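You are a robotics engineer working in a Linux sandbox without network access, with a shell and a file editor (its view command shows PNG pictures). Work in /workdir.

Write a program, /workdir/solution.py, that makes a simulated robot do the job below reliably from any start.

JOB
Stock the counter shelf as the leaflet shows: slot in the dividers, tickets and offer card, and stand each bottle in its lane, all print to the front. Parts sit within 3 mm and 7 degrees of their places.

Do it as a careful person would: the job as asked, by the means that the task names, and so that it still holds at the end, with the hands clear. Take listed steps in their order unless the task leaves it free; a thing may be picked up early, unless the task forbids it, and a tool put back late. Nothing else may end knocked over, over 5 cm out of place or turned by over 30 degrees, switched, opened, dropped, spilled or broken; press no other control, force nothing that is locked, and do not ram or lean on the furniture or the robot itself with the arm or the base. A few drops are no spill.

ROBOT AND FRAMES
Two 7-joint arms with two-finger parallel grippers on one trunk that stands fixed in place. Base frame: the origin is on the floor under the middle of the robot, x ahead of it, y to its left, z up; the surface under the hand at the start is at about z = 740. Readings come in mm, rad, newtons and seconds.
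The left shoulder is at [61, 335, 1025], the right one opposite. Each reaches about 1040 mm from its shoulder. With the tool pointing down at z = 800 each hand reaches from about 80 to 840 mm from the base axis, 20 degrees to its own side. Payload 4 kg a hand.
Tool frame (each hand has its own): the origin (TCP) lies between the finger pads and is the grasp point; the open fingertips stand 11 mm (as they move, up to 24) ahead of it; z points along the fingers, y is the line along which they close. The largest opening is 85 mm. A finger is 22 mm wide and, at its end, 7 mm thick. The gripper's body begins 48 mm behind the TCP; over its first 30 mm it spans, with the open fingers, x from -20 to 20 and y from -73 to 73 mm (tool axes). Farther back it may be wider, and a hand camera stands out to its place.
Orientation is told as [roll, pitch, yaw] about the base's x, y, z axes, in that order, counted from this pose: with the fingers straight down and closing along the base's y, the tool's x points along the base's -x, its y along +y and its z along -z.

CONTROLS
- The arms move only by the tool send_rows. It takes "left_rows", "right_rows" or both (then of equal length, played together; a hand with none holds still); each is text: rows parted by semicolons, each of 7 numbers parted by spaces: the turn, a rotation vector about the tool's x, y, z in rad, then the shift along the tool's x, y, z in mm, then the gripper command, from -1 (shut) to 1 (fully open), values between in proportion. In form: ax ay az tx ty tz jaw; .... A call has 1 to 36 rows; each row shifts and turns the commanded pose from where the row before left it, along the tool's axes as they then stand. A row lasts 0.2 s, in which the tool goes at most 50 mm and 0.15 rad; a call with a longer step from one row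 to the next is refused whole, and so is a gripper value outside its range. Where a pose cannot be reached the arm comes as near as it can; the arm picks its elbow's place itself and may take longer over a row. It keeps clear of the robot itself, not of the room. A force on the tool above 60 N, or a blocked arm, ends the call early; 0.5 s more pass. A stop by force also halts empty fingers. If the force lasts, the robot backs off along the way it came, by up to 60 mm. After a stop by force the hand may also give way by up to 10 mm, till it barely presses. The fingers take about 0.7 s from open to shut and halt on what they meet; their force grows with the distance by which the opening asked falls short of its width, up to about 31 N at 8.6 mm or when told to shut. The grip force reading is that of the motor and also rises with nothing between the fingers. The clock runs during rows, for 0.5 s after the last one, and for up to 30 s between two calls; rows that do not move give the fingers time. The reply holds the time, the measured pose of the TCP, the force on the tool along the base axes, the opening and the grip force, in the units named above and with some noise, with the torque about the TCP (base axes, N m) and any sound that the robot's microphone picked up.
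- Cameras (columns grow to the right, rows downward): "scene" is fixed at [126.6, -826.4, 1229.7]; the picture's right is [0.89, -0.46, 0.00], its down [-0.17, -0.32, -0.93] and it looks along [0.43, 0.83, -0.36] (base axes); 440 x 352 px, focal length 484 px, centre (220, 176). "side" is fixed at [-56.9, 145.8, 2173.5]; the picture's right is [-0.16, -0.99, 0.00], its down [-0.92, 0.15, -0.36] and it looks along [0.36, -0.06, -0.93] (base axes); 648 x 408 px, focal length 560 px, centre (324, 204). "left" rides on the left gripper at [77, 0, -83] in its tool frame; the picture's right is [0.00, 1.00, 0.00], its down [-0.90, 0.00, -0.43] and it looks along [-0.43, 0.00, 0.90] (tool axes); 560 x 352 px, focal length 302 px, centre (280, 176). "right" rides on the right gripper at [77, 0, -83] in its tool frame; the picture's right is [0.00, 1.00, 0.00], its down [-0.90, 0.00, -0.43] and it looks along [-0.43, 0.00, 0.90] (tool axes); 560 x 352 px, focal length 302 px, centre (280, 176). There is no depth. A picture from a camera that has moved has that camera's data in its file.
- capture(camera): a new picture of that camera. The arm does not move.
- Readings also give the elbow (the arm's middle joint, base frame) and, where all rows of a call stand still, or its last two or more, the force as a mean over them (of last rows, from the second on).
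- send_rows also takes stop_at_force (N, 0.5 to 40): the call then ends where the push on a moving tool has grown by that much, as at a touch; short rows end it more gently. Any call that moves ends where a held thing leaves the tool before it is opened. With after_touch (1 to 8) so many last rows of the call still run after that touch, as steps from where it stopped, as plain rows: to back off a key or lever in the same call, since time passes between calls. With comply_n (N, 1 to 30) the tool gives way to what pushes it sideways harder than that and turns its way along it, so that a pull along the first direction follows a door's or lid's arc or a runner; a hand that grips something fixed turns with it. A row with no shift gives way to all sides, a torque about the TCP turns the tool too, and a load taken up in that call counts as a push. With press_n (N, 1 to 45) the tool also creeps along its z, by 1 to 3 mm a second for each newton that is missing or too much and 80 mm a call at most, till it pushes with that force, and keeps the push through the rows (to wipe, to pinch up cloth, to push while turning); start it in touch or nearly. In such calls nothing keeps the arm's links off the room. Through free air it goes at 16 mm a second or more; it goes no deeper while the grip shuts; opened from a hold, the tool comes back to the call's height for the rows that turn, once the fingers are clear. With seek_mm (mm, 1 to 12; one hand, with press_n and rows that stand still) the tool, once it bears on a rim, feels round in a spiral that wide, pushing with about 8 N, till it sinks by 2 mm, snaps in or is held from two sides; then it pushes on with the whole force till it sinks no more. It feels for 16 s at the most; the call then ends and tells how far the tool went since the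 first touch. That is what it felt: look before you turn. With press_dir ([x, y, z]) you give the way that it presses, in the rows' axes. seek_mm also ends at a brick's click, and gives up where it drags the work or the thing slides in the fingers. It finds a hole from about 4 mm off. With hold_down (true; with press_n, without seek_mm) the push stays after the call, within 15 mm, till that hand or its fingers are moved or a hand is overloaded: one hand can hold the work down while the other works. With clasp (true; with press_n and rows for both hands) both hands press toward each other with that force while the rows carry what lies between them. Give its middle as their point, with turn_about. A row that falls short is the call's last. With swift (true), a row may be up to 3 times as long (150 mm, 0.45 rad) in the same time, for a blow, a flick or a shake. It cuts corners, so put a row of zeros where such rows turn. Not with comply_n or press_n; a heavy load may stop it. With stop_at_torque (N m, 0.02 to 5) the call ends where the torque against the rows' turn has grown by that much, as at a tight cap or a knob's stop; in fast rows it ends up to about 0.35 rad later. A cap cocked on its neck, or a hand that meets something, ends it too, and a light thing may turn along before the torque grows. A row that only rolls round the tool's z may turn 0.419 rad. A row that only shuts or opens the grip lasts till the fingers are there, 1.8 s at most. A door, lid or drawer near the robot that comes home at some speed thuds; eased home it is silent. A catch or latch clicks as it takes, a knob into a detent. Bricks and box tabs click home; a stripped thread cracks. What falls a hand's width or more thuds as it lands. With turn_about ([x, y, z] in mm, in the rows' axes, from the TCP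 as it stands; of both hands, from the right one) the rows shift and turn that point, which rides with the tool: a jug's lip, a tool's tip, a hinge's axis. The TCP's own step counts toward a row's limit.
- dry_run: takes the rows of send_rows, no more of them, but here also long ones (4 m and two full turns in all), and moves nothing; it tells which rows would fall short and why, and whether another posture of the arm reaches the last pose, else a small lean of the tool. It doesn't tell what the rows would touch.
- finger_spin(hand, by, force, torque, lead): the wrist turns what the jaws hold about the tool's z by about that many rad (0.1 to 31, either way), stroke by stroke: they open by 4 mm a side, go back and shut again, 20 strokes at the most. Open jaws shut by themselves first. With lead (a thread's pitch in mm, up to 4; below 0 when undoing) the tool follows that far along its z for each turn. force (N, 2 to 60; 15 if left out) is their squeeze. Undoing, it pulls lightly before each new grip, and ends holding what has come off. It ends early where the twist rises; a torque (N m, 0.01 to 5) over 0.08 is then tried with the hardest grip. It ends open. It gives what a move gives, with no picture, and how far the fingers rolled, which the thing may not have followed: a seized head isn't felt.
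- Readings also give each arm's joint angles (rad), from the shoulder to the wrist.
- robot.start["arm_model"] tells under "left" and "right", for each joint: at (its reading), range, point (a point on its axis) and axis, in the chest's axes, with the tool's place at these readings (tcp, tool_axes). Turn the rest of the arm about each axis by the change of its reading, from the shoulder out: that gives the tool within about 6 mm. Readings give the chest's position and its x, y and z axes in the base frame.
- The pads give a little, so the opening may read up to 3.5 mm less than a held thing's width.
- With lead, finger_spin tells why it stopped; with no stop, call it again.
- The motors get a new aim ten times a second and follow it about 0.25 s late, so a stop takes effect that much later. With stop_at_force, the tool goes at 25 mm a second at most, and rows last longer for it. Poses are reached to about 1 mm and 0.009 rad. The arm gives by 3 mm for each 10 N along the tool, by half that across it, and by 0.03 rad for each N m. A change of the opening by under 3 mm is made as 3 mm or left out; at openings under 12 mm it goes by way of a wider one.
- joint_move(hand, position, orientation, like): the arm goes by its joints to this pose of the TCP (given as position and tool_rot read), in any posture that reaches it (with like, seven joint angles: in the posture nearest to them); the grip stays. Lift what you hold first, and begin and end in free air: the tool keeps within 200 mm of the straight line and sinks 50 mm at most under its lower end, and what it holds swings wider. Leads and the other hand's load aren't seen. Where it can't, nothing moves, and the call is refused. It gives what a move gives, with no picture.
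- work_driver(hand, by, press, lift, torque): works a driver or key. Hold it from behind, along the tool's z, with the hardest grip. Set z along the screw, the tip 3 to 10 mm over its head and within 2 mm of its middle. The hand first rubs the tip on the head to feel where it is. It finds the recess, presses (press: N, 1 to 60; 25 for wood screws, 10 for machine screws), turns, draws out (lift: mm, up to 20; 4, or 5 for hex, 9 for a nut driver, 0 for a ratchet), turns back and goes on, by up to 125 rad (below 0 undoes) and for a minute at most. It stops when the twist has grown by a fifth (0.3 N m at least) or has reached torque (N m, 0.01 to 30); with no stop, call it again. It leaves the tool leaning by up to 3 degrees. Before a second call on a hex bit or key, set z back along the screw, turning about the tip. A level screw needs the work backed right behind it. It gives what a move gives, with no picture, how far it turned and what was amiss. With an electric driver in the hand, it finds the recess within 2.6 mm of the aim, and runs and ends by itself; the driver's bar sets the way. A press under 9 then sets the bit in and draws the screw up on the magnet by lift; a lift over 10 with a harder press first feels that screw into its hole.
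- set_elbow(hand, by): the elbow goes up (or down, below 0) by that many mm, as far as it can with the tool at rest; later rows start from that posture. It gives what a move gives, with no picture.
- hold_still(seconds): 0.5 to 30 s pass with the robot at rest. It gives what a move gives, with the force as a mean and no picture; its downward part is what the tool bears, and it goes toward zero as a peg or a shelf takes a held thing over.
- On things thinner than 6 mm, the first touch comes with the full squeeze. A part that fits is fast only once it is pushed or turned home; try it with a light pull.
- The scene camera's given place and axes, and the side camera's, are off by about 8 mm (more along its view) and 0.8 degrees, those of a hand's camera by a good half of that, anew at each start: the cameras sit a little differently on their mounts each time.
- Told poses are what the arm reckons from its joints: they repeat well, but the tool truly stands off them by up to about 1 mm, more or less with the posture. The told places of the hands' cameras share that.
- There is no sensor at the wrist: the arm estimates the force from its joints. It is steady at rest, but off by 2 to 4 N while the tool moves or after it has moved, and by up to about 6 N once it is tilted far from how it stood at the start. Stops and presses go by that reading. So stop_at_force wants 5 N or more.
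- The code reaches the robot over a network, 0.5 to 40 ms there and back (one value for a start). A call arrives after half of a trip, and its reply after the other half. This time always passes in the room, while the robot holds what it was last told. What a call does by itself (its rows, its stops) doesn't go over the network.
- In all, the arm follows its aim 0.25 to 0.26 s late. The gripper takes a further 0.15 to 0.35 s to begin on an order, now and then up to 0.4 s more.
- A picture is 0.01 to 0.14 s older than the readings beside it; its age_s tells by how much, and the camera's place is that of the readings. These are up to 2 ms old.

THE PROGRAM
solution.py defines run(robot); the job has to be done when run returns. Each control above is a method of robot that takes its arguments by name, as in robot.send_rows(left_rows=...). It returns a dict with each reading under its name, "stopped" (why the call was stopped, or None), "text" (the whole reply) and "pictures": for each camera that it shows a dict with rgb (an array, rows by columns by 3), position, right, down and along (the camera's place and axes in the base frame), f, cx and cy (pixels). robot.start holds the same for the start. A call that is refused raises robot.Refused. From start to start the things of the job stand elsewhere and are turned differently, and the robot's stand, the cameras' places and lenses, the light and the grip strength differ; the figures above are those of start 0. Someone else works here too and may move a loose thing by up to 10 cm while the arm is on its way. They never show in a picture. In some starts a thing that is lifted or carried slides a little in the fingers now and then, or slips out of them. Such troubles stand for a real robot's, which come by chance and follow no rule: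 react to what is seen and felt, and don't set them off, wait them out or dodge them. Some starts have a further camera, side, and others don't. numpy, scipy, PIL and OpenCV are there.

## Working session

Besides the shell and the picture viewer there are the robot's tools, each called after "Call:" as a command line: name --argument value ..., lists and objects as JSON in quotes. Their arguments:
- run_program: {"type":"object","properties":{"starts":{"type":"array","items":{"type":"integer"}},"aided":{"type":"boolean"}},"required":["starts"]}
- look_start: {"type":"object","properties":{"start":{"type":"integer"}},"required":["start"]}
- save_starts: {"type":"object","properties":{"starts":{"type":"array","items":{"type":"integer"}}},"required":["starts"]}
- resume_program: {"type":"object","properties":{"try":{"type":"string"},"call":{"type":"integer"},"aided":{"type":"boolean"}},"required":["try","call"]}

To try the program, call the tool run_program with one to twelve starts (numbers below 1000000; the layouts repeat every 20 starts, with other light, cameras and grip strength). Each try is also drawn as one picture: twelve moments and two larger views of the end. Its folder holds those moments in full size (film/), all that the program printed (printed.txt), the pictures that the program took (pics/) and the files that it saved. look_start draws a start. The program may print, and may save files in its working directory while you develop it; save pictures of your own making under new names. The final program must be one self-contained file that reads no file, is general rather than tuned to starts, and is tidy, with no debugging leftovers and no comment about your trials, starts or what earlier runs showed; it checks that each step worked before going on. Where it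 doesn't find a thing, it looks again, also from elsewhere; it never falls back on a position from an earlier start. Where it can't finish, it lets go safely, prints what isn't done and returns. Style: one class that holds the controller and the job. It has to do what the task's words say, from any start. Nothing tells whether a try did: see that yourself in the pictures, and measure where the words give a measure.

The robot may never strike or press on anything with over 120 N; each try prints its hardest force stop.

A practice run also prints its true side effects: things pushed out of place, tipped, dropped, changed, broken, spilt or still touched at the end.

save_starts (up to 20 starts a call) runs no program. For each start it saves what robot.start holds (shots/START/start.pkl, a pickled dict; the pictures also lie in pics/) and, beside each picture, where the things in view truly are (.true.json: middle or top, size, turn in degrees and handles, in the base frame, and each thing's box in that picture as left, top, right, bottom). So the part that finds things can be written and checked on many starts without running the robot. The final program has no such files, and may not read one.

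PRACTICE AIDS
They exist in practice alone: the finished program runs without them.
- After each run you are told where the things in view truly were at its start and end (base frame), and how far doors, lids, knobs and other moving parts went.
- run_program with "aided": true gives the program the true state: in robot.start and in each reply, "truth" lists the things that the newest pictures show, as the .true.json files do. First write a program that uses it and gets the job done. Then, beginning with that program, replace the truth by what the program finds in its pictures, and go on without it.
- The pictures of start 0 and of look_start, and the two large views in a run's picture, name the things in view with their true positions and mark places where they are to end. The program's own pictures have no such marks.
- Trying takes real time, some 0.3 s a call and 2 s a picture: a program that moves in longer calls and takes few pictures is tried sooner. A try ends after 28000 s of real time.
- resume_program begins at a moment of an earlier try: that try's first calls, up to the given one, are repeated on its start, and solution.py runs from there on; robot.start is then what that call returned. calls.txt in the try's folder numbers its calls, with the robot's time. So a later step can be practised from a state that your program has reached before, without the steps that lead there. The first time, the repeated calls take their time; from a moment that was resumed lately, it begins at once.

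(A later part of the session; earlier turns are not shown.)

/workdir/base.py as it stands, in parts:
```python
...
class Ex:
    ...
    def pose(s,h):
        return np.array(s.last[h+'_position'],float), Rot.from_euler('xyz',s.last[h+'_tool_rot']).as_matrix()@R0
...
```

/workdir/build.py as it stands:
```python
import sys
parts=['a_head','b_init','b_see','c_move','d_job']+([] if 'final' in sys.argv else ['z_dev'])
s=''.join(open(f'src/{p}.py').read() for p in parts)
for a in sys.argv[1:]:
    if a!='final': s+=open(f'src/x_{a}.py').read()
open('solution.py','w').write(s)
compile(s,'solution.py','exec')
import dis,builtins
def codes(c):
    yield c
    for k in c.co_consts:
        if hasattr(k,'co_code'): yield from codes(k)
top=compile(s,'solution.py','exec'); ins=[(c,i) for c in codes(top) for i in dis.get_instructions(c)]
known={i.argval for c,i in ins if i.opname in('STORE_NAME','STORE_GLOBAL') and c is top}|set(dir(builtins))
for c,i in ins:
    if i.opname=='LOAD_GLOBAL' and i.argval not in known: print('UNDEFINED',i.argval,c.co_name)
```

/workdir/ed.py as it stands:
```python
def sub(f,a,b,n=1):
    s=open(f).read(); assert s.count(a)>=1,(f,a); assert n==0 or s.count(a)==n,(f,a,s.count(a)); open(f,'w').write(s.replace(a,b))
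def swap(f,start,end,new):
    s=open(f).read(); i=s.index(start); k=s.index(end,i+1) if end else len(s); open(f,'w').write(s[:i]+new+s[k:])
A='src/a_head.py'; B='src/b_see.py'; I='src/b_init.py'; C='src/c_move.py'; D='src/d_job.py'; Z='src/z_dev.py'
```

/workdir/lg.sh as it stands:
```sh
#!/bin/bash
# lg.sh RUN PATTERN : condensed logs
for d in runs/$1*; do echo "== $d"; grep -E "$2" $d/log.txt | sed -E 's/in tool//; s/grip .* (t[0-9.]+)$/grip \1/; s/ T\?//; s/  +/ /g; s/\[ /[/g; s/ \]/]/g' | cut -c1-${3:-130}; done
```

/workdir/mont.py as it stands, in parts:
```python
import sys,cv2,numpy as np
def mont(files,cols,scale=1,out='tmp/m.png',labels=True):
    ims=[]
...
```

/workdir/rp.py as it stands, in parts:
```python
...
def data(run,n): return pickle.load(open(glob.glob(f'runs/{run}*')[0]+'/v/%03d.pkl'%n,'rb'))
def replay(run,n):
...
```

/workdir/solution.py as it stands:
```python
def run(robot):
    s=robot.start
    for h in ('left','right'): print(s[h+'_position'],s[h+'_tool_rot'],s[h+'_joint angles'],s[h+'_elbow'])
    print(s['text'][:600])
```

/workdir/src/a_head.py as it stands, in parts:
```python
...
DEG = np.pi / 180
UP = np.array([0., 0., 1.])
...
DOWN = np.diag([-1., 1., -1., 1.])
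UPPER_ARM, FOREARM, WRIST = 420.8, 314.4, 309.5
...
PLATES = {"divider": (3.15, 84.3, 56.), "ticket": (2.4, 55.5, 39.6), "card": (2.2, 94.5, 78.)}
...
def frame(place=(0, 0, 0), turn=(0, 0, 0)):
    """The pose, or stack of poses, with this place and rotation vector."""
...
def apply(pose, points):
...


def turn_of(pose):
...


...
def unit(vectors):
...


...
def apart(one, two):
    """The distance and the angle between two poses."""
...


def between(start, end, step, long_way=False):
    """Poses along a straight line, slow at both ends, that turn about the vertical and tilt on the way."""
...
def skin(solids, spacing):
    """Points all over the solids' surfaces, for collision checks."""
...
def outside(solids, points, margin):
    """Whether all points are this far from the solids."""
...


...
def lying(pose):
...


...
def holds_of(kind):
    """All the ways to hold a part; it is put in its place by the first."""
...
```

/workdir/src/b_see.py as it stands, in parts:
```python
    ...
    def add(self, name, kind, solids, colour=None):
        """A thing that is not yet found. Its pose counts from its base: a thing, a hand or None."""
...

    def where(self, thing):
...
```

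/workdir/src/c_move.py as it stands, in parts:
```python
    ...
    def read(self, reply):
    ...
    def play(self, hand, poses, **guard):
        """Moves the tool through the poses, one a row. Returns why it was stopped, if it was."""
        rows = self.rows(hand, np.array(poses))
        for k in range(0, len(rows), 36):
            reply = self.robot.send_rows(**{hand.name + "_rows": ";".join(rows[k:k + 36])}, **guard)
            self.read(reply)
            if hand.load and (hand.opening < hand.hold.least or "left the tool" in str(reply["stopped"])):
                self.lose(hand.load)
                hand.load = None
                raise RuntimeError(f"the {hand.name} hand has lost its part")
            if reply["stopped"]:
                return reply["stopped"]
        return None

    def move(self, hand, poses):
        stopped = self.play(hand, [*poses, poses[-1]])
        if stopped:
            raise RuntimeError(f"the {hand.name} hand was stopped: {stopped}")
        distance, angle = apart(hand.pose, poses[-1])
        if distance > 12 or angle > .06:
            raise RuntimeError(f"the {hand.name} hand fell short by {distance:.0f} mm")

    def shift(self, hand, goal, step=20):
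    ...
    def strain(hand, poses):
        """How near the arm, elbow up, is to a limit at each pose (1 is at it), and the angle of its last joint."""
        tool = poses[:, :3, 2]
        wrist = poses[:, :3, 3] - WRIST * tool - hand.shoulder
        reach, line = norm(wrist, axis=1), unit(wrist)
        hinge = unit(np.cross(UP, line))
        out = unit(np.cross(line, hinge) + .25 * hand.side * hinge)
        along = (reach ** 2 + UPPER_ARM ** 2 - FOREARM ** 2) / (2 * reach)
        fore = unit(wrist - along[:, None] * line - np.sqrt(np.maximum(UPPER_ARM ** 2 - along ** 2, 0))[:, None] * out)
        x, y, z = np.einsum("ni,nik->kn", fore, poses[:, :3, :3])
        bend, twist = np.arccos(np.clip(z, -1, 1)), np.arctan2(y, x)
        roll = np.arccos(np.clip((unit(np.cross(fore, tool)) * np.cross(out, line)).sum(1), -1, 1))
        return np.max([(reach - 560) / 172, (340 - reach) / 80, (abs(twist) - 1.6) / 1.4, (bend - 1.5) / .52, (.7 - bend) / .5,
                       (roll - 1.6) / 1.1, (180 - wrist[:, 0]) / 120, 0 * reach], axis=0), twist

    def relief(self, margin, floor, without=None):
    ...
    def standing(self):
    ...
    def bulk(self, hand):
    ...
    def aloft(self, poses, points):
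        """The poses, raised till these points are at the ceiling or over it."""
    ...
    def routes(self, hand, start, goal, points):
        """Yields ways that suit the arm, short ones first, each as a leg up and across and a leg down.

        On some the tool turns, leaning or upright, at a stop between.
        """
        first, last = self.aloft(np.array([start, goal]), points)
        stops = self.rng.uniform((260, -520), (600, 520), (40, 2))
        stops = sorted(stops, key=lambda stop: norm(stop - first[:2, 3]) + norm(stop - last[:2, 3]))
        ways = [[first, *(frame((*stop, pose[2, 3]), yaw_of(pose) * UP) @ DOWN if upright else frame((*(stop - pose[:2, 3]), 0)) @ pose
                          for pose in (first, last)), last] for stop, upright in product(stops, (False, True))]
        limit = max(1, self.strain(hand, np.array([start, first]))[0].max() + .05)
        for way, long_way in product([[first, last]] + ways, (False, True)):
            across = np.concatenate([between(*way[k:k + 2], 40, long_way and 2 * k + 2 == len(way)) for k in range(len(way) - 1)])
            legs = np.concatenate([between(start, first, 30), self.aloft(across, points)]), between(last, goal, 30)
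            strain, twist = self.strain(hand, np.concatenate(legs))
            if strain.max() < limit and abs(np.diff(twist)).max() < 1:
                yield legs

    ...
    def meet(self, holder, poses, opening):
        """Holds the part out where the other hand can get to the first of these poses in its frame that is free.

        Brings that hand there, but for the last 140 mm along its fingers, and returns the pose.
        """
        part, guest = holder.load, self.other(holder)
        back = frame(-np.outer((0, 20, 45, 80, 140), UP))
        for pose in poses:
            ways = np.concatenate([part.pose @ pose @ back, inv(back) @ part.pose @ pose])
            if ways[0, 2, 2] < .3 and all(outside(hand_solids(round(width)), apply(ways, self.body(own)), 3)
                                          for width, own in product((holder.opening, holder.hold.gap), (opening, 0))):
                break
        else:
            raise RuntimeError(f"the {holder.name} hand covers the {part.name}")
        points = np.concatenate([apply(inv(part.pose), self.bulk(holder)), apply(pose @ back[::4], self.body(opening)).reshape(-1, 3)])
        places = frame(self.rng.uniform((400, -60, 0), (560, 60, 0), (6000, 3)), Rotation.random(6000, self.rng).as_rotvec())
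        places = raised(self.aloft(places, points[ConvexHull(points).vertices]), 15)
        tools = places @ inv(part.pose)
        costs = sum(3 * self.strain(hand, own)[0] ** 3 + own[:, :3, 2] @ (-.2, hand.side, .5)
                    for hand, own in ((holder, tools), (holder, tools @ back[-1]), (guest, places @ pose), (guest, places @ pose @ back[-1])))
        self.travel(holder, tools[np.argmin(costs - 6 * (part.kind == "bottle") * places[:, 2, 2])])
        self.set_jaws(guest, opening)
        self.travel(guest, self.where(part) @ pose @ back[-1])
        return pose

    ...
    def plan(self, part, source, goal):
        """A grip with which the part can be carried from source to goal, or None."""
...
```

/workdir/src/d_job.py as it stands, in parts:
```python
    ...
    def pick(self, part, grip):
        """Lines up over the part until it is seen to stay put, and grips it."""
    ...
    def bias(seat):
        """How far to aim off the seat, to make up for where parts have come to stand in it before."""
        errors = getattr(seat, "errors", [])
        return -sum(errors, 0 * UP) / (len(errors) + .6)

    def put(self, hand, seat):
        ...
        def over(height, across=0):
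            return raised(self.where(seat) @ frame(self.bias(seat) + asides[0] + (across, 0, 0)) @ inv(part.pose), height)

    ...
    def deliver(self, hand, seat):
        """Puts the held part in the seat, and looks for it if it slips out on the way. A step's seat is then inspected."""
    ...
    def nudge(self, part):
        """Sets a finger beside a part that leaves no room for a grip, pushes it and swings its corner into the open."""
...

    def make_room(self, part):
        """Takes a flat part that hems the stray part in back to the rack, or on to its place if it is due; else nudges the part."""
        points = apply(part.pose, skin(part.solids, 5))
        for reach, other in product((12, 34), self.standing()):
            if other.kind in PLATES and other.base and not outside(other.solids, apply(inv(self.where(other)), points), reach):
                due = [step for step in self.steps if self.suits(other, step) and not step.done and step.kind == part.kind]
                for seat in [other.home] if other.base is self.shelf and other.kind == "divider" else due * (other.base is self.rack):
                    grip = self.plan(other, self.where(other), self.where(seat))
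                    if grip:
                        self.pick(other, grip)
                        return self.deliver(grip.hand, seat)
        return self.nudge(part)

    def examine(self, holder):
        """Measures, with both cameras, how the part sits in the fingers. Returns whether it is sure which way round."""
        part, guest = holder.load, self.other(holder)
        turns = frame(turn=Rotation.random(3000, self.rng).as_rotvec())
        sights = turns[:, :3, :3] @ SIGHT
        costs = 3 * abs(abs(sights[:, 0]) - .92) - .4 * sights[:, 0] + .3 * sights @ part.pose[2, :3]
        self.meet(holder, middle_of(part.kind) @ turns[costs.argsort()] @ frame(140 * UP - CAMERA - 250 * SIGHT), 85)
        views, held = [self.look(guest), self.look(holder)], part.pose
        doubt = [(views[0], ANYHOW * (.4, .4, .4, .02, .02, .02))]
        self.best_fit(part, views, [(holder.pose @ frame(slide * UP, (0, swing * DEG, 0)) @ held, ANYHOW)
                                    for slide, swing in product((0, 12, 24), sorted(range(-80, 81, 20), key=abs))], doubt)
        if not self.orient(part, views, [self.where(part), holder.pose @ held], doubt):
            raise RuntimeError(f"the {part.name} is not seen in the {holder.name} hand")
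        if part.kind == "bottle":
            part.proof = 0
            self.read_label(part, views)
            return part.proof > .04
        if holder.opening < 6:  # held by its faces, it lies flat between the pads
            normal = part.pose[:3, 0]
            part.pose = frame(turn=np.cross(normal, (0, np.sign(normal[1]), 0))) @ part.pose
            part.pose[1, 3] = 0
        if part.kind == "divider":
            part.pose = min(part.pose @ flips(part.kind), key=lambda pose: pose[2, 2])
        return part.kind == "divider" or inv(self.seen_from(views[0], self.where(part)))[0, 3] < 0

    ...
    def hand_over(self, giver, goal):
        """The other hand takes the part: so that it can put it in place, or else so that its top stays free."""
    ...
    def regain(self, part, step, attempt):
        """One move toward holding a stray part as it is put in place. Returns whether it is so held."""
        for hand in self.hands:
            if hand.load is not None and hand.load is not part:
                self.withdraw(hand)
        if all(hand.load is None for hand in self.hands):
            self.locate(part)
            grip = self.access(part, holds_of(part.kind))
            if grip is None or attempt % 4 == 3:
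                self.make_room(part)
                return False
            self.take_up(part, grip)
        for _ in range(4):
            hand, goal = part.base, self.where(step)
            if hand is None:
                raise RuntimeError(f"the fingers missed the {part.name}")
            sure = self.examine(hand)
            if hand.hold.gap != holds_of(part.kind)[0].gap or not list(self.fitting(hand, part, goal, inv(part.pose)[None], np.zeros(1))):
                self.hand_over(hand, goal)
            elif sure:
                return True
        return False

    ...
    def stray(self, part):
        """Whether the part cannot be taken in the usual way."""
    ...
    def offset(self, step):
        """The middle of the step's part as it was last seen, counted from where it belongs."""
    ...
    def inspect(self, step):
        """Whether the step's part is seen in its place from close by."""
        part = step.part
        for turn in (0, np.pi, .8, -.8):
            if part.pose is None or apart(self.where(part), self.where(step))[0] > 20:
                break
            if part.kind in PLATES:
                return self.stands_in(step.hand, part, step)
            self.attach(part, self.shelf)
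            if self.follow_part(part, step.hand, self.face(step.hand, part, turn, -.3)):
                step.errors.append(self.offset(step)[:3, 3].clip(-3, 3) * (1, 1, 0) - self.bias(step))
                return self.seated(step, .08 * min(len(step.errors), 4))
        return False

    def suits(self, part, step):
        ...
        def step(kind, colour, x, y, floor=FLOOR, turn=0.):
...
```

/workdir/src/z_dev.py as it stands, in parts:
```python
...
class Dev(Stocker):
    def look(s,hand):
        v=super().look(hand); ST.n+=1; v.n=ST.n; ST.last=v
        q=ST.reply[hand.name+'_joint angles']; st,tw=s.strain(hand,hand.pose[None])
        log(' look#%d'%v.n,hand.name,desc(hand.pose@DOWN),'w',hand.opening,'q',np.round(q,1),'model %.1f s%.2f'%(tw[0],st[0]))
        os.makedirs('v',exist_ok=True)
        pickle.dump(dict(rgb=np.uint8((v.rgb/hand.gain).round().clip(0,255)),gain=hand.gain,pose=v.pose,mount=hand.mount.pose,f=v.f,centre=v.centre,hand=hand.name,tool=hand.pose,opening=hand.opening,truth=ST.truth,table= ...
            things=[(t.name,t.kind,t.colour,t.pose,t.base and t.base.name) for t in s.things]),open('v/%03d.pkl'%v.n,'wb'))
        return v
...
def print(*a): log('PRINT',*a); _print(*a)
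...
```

Call:
resume_program --try "036_start84" --call 251 --aided true

```text
start 84: the program ran to its end; ended at 499 s after 0 calls; force stops 0; side effects: divider is still touched; picture: runs/037_start84/film.png
truly, at the start (base frame, mm): counter shelf middle [528.0, 38.0, 827.0], turned -94.0 degrees; shelf divider middle [351.0, 160.0, 776.0], turned -100.0 degrees; shelf divider middle [389.0, 154.0, 776.0], turned -100.0 degrees; shelf divider middle [334.0, 60.0, 776.0], turned -100.0 degrees; shelf divider middle [371.0, 53.0, 776.0], turned -100.0 degrees; shelf ticket middle [340.0, -126.0, 768.0], turned -100.0 degrees; shelf ticket middle [316.0, -41.0, 768.0], turned -100.0 degrees; shelf ticket middle [384.0, -93.0, 768.0], turned -100.0 degrees; shelf ticket middle [302.0, -119.0, 768.0], turned -100.0 degrees; shelf ticket middle [353.0, -47.0, 768.0], turned -100.0 degrees; special offer card middle [417.0, 97.0, 787.0], turned -100.0 degrees; small toilet gel bottle middle [367.0, -259.0, 819.0], turned -72.0 degrees; small toilet gel bottle middle [448.0, -357.0, 819.0], turned 108.0 degrees; small floor cleaner bottle middle [363.0, -355.0, 819.0], turned -17.0 degrees; small floor cleaner bottle middle [536.0, -264.0, 819.0], turned -127.0 degrees; small dish liquid bottle middle [451.0, -261.0, 819.0], turned 38.0 degrees
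truly, at the end (base frame, mm): counter shelf middle [528.0, 38.0, 827.0], turned -94.0 degrees; shelf divider middle [252.0, -371.0, 987.0], turned -164.0 degrees; shelf divider middle [536.0, 140.0, 776.0], turned -4.0 degrees; shelf divider middle [525.0, 4.0, 776.0], turned -4.0 degrees; shelf divider middle [531.0, 72.0, 776.0], turned -4.0 degrees; shelf ticket middle [340.0, -126.0, 768.0], turned -100.0 degrees; shelf ticket middle [316.0, -41.0, 768.0], turned -100.0 degrees; shelf ticket middle [384.0, -93.0, 768.0], turned -100.0 degrees; shelf ticket middle [302.0, -119.0, 768.0], turned -100.0 degrees; shelf ticket middle [353.0, -47.0, 768.0], turned -100.0 degrees; special offer card middle [417.0, 97.0, 787.0], turned -100.0 degrees; small toilet gel bottle middle [367.0, -259.0, 819.0], turned -72.0 degrees; small toilet gel bottle middle [448.0, -357.0, 819.0], turned 108.0 degrees; small floor cleaner bottle middle [363.0, -355.0, 819.0], turned -17.0 degrees; small floor cleaner bottle middle [536.0, -264.0, 819.0], turned -127.0 degrees; small dish liquid bottle middle [451.0, -261.0, 819.0], turned 38.0 degrees
[359.9, 519.7, 1060.2] [0.002, 0.0, 1.742] [-0.852, 0.134, -0.328, 1.677, 0.045, 1.34, 1.916] [92.0, 375.1, 1442.0]
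[300.9, -384.2, 1013.7] [1.001, 0.178, 0.948] [-3.061, -0.784, -2.274, 1.546, -0.239, 2.051, -1.351] [358.1, -289.9, 1319.1]
t: 499.3
left_position: [359.9, 519.7, 1060.2]
left_tool_rot: [0.002, 0.0, 1.742]
left_ft_force: [1.1, -0.1, 0.4]
left_torque: [-0.1, 0.1, 0.01]
left_grip_width: 14.9
left_gripper_force: 0.1
left_joint angles: [-0.852, 0.134, -0.328, 1.677, 0.045, 1.34, 1.916]
left_elbow: [92.0, 375.1, 1442.0]
right_position: [300.9, -384.2, 1013.7]
right_tool_rot: [1.001, 0.178, 0.948]
right_ft_force: [0.2, 1.3, 2.8]
right_torque: [-0.29, -0.78, 0.15]
right_grip_width: 2.7
right_gripper_force: 37.1
right_joint angles: [-3.061, -0.784, -2.274, 1.546, -0.239, 2.051, -1.351]
right_elbow: [358.1, -289.9, 1319.1]
```

```bash
cd /workdir && cat > /tmp/e.py <<'E'
from ed import *
sub(C,'''                return reply["stopped"]
        return None
''','''                return reply["stopped"]
            distance, angle = apart(hand.pose, poses[k:k + 36][-1])
            if distance > 14 or angle > .07:
                raise RuntimeError(f"the {hand.name} hand fell short by {distance:.0f} mm")
        return None
''')
sub(C,'''        distance, angle = apart(hand.pose, poses[-1])
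        if distance > 12 or angle > .06:
            raise RuntimeError(f"the {hand.name} hand fell short by {distance:.0f} mm")
''','')
sub(C,'''        """How near the arm, elbow up, is to a limit at each pose (1 is at it), and the angle of its last joint."""''',
'''        """For each pose: how near the arm, elbow up, is to a limit (1 is at it), its last joint's angle, and how far its elbow is out."""''')
sub(C,'''        fore = unit(wrist - along[:, None] * line - np.sqrt(np.maximum(UPPER_ARM ** 2 - along ** 2, 0))[:, None] * out)
''','''        elbow = along[:, None] * line + np.sqrt(np.maximum(UPPER_ARM ** 2 - along ** 2, 0))[:, None] * out
        fore = unit(wrist - elbow)
''')
sub(C,"0 * reach], axis=0), twist\n","0 * reach], axis=0), twist, np.cross(elbow, hinge)[:, 2]\n")
sub(C,'''        limit = max(1, self.strain(hand, np.array([start, first]))[0].max() + .05)
        for way, long_way in product([[first, last]] + ways, (False, True)):
''','''        strain, _, elbow = self.strain(hand, np.array([start, first, last]))
        limit, least = max(1, strain[:2].max() + .05), min(40, elbow.min() - 15)
        for tame, way, long_way in product((True, False), [[first, last]] + ways, (False, True)):
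''')
sub(C,'''            strain, twist = self.strain(hand, np.concatenate(legs))
            if strain.max() < limit and abs(np.diff(twist)).max() < 1:
''','''            strain, twist, elbow = self.strain(hand, np.concatenate(legs))
            if strain.max() < limit and abs(np.diff(twist)).max() < 1 and tame == (elbow.min() > least):
''')
sub(C,"        On some the tool turns, leaning or upright, at a stop between.\n","        On some the tool turns, leaning or upright, at a stop between. Those that take the elbow\n        over the shoulder come last, as they wind the first joint up.\n")
sub(Z,"st,tw=s.strain","st,tw,_=s.strain")
E
PYTHONPATH=. python /tmp/e.py; python build.py drop; cat > t38.py <<'E'
"offline: meet failures"
from rp import *
import collections
e,v=replay('036_start82',100); part=[t for t in e.things if t.base in e.hands][0]
def move(h,poses): h.pose=poses[-1]; N['rows']+=len(poses)
e.move=move; e.reachable=lambda *a:True; e.raise_elbow=lambda h:0
def jaws(h,o): h.opening=o
e.set_jaws=jaws
class Seen(Exception): pass
def look(h): raise Seen
e.look=look; e.play=lambda *a,**k:look(0)
rest=lambda h:frame((360,520*h.side,1060),100*DEG*h.side*UP)@DOWN
def park(h): h.pose=rest(h); h.parked=True
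e.park=park; N=collections.Counter(); P=e.passes
def passes(h,p):
    r=P(h,p); N['pass',r,P(h,p[-1:])]+=1; return r
e.passes=passes; t=time.time()
for k in range(120):
    h=e.hands[k%2]; hold=holds_of('bottle')[k//2%4]
    for x in e.hands: x.load=None; x.wound_up=False; park(x)
    h.load=part; part.base=h; h.hold=hold; h.opening=hold.most-1.5; part.pose=inv(hold.poses[e.rng.integers(len(hold.poses))]); what=k//8%2
    try: e.hand_over(h,e.where(e.steps[12])) if what else e.examine(h)
    except Seen: N[what,'ok']+=1
    except RuntimeError as x: N[what,str(x)[-14:],'holder' if h.name in str(x) else 'guest']+=1
print(N,time.time()-t)
E
export OMP_NUM_THREADS=1 OPENBLAS_NUM_THREADS=1; python t38.py
```

```text
Counter({'rows': 10044, ('pass', True, True): 236, (0, 'ok'): 60, (1, 'ok'): 56, (0, 'd finds no way', 'guest'): 4, ('pass', False, True): 2}) 20.172776699066162
```

```bash
cd /workdir && cat > /tmp/e.py <<'E'
from ed import *
sub(C,"costs = sum(3 * self.strain(hand, own)[0] ** 3 + own","costs = sum(np.interp(self.strain(hand, own)[0], (.3, .6, .85, 1, 9), (0, .6, 2, 20, 99)) + own")
E
PYTHONPATH=. python /tmp/e.py; python build.py drop; export OMP_NUM_THREADS=1 OPENBLAS_NUM_THREADS=1; python t38.py; for s in 73 76 79 83; do sed '/Traceback/,$d' runs/036_start$s/log.txt | tail -4 | grep -v fit | sed -E 's/  +/ /g' | cut -c1-170; done; python -c "
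from rp import *
ims=[data('036_start%d'%r,n)['rgb'][:,:,::-1] for r,n in ((73,140),(76,95),(79,92),(83,108))]
mont(ims,2,1,'tmp/m.png')"
```

```text
Counter({'rows': 10008, ('pass', True, True): 236, (0, 'ok'): 60, (1, 'ok'): 56, (0, 'd finds no way', 'guest'): 4, ('pass', False, True): 2}) 19.932828187942505
1874 c987 LOCATE red bottle 9 red [550.9 387.1 761.5] y-170.6 t90.1 slope 2 T? #139
1890 c992 look#140 left [556. 386.2 819.2] y-170.7 t1.7 w 63.2 q [ 0.1 0.7 0.3 1.6 -0.2 0.8 0.1] model 0.4 s0.00
1895 c996 stopped: stopped in row 6 (left hand): the force on the tool changed by as much as w [63.2, 62.8] [[555.7, 386.1, 789.9]]
1184 c684 LOCATE red bottle 3 red [425.4 408.2 762.1] y87.8 t91.0 slope 2 T? #94
1206 c689 look#95 left [426.9 392.1 817.8] y87.7 t11.2 w 62.9 q [-0.3 0.6 -0.3 2.1 0.6 0.7 1.1] model -1.0 s0.00
1211 c693 stopped: stopped in row 5 (left hand): the force on the tool changed by as much as w [63.2, 40.0] [[426.5, 394.8, 797.5]]
1230 c692 LOCATE blue bottle 5 blue [ 626.3 -444.2 757. ] y-175.0 t90.5 slope 1 Terr [ 0.3 0.1 -0.1] 0 tt90 #91
1246 c697 look#92 right [ 632.1 -443.3 814.3] y-174.9 t0.6 w 63.1 q [-0.2 0.9 0. 1.3 0. 1. 0.3] model 0.1 s0.18
1251 c701 stopped: stopped in row 8 (right hand): the force on the tool changed by as much as [39.6, 63.6] [[632.0, -443.6, 780.3]]
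1476 c834 LOCATE blue bottle 0 blue [ 527. -372.6 761.6] y-128.8 t90.2 slope 1 Terr [-0.6 -0.9 0.5] 0 tt90 #107
1496 c839 look#108 right [ 578.3 -307.1 822.3] y-128.5 t0.7 w 31.3 q [-0.1 0.7 -0.2 1.6 0.2 0.9 0.7] model 0.6 s0.00
1500 c843 stopped: stopped in row 7 (right hand): the force on the tool changed by as much as [40.3, 31.3] [[579.0, -307.3, 791.3]]
```

View /workdir/tmp/m.png

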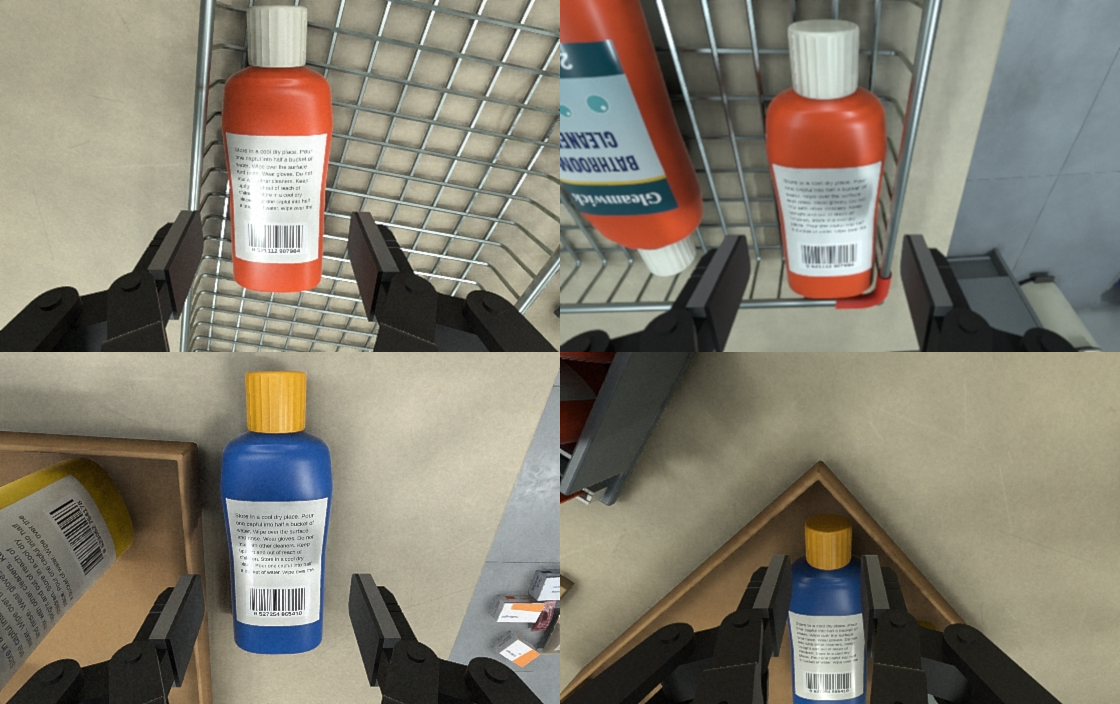

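```bash
cd /workdir && export OMP_NUM_THREADS=1 OPENBLAS_NUM_THREADS=1; python - <<'E'
s=open('t38.py').read().replace("e.passes=passes;","""T=e.travel
def travel(h,g,**k):
    try: T(h,g,**k)
    except RuntimeError:
        st=e.strain(h,g[None]); print(h.name,g[:3,3],'z',g[:3,2],'x',g[:3,0],st,e.strain(h,h.pose[None])); raise
e.travel=travel
e.passes=passes;""")
exec(s)
E
```

```text
left [ 426.95  157.2  1068.64] z [-0.14 -0.96  0.23] x [-0.87  0.23  0.44] (array([0.61]), array([2.45]), array([323.08])) (array([0.1]), array([-1.74]), array([52.04]))
left [ 418.69  130.72 1085.46] z [-0.07 -0.96  0.28] x [-0.79  0.23  0.57] (array([0.66]), array([2.52]), array([315.04])) (array([0.1]), array([-1.74]), array([52.04]))
left [ 432.37  163.48 1042.87] z [ 0.26 -0.96  0.15] x [-0.9  -0.18  0.41] (array([0.33]), array([2.07]), array([307.07])) (array([0.1]), array([-1.74]), array([52.04]))
right [ 417.65 -151.17 1077.72] z [-0.2   0.93  0.3 ] x [-0.98 -0.19 -0.06] (array([0.56]), array([-1.92]), array([330.72])) (array([0.1]), array([1.74]), array([52.24]))
Counter({'rows': 10008, ('pass', True, True): 236, (0, 'ok'): 60, (1, 'ok'): 56, (0, 'd finds no way', 'guest'): 4, ('pass', False, True): 2}) 20.167585372924805
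```

```bash
cd /workdir && cat > /tmp/e.py <<'E'
from ed import *
swap(C,"        first, last = self.aloft(np.array([start, goal]), points)","        strain, _, elbow =",'''        def moved(pose, stop, upright):
            righting = np.arccos(np.clip(-pose[2, 2], -1, 1)) * unit(np.cross(UP, pose[:3, 2]))
            return frame((*stop, pose[2, 3]), upright * righting) @ frame(turn=turn_of(pose))

        first, last = self.aloft(np.array([start, goal]), points)
        stops = self.rng.uniform((260, -520), (600, 520), (40, 2))
        stops = sorted(stops, key=lambda stop: norm(stop - first[:2, 3]) + norm(stop - last[:2, 3]))
        ways = [[first, moved(first, *stop), moved(last, *stop), last] for stop in product(stops, (False, True))]
''')
swap(D,"    def make_room(self, part):","    def examine(",'''    def make_room(self, part, step):
        """Takes a part that hems the stray one in back to the rack, or on to its place in the step's row; else nudges the stray one."""
        points = apply(part.pose, skin(part.solids, 5))
        for reach, other in product((12, 34, 60), self.standing()):
            if self.stray(other) or lying(self.where(other)) or outside(other.solids, apply(inv(self.where(other)), points), reach):
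                continue
            seats = [seat for seat in self.steps if self.suits(other, seat) and not seat.done and seat.pose[0, 3] == step.pose[0, 3]]
            if other.base is self.shelf and other.kind in PLATES:
                seats = [other.home] if other.kind == "divider" and reach < 60 else []
            for seat in seats:
                if grip := self.plan(other, self.where(other), self.where(seat)):
                    self.pick(other, grip)
                    return self.deliver(grip.hand, seat)
        return self.nudge(part)

''')
sub(D,"self.make_room(part)","self.make_room(part, step)")
E
PYTHONPATH=. python /tmp/e.py; python build.py drop; export OMP_NUM_THREADS=1 OPENBLAS_NUM_THREADS=1; python t38.py; ./lg.sh 036 "INSPECT.*bottle.*False|flipped" 110 | head -40;  ./lg.sh 036_start83 "INSPECT.*(green|blue)" 110
```

```text
Counter({'rows': 10036, ('pass', True, True): 236, (0, 'ok'): 60, (1, 'ok'): 56, (0, 'd finds no way', 'guest'): 4, ('pass', False, True): 3}) 21.415699243545532
== runs/036_start63
 699 c415 INSPECT red bottle 4 False [-0.1 0.3 -0.] [-0. 0. -4.2] real 1719 cpu 107
1452 c796 INSPECT blue bottle 0 False [0. 0. 0.] [0. 0. 0.] real 3109 cpu 167
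== runs/036_start73
1416 c742 INSPECT blue bottle 5 False [-1.8 -1.3 -0.] [0. 0. -0.8] Terr [-0.8 0.2 0.2] -0 tt0 real 3138 cpu 18
1463 c769 INSPECT blue bottle 5 False [1.2 1.9 0.] [0. 0. -0.1] Terr [0.2 -0.3 0.2] -1 tt0 real 3222 cpu 190
1838 c968 INSPECT red bottle 9 False [0. 0. 0.] [0. 0. 0.] real 3836 cpu 204
== runs/036_start76
 55 c36 label flipped yellow bottle 7 0.00
 859 c496 INSPECT red bottle 4 False [-1.1 -0. -0.] [-0. -0. 5.9] real 1955 cpu 113
== runs/036_start78
== runs/036_start79
1196 c673 INSPECT blue bottle 5 False [0. 0. 0.] [0. 0. 0.] real 2625 cpu 128
== runs/036_start80
== runs/036_start81
1179 c631 INSPECT red bottle 3 False [2.2 0.9 -0.] [0. -0. -0.1] real 2638 cpu 142
1471 c796 INSPECT green bottle 1 False [0. 0. 0.] [0. 0. 0.] real 3153 cpu 157
== runs/036_start82
 642 c364 INSPECT red bottle 8 False [-0.1 2.2 -0.] [-0. -0. 0.5] real 1607 cpu 106
1297 c708 INSPECT blue bottle 0 False [0. 0. 0.] [0. 0. 0.] real 2823 cpu 130
== runs/036_start83
 849 c493 INSPECT red bottle 3 False [-1.2 -2. -0.] [-0. 0. 0.3] real 1960 cpu 108
1026 c590 INSPECT green bottle 1 False [-0.5 1.5 0.] [-0. 0. -3.7] Terr [-1. -0.6 0.3] 0 tt0 real 2297 cpu 115
1076 c618 INSPECT green bottle 1 False [0.3 -0.7 0.] [-0. 0. -4.1] Terr [-0.5 0.3 0.3] -0 tt0 real 2391 cpu 11
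1440 c815 INSPECT blue bottle 0 False [0. 0. 0.] [0. 0. 0.] real 3048 cpu 134
== runs/036_start84
== runs/036_start83
 968 c558 INSPECT blue bottle 5 True [0. -1.4 -0.] [-0. 0. 2.6] Terr [-0.9 -0.3 0.3] 0 tt0 real 2186 cpu 113
1026 c590 INSPECT green bottle 1 False [-0.5 1.5 0.] [-0. 0. -3.7] Terr [-1. -0.6 0.3] 0 tt0 real 2297 cpu 115
1076 c618 INSPECT green bottle 1 False [0.3 -0.7 0.] [-0. 0. -4.1] Terr [-0.5 0.3 0.3] -0 tt0 real 2391 cpu 11
1121 c643 INSPECT green bottle 1 True [0.1 -1.3 -0.6] [-0.1 0. -4.] Terr [-0.7 -0.6 -0.4] -0 tt0 real 2463 cpu
1440 c815 INSPECT blue bottle 0 False [0. 0. 0.] [0. 0. 0.] real 3048 cpu 134
```

```bash
cd /workdir && cat > /tmp/e.py <<'E'
from ed import *
sub(D,'''How far to aim off the seat, to make up for where parts have come to stand in it before."""
        errors = getattr(seat, "errors", [])
        return -sum(errors, 0 * UP) / (len(errors) + .6)''','''The shift and turn by which to aim off the seat, to make up for how parts have come to stand in it before."""
        errors = getattr(seat, "errors", [])
        return -sum(errors, np.zeros((2, 3))) / (len(errors) + .6)''')
sub(D,"frame(self.bias(seat) + asides[0] + (across, 0, 0)) @ inv(part.pose), height)","frame(*self.bias(seat)) @ frame(np.add(asides[0], (across, 0, 0))) @ inv(part.pose), height)")
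sub(D,'''                step.errors.append(self.offset(step)[:3, 3].clip(-3, 3) * (1, 1, 0) - self.bias(step))
''','''                offset, limits = self.offset(step), np.array([(3, 3, 0), 3.5 * DEG * UP])
                step.errors.append(np.clip([offset[:3, 3], turn_of(offset)], -limits, limits) - self.bias(step))
''')
E
PYTHONPATH=. python /tmp/e.py; python build.py drop; export OMP_NUM_THREADS=1 OPENBLAS_NUM_THREADS=1; python - <<'E'
s=open('t38.py').read().replace("e.passes=passes;","""T=e.travel
def travel(h,g,**k):
    try: T(h,g,**k)
    except RuntimeError:
        S=e.strain; o=[]
        def st(h,p): r=S(h,p); o.append((r[0].max(),abs(np.diff(r[1])).max(),r[0].argmax(),len(p))); return r
        e.strain=st; n=len(list(e.routes(h,h.pose,g,e.bulk(h)))); e.strain=S; o=np.array(o[1:]); print(n,o[o[:,0].argsort()[:6:2]].round(2).tolist(),h.pose[:3,3]); raise
e.travel=travel
e.passes=passes;""")
exec(s)
E
```

```text
0 [[1.02, 5.95, 39.0, 62.0], [1.04, 6.09, 24.0, 45.0], [1.05, 6.13, 48.0, 61.0]] [ 360.  520. 1060.]
0 [[1.01, 5.94, 45.0, 70.0], [1.02, 5.99, 54.0, 67.0], [1.02, 6.02, 53.0, 66.0]] [ 360. -520. 1060.]
0 [[1.02, 5.94, 34.0, 53.0], [1.04, 6.09, 50.0, 61.0], [1.04, 6.07, 37.0, 59.0]] [ 360.  520. 1060.]
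Counter({'rows': 9407, ('pass', True, True): 237, (0, 'ok'): 61, (1, 'ok'): 56, (0, 'd finds no way', 'guest'): 3}) 19.885628700256348
```

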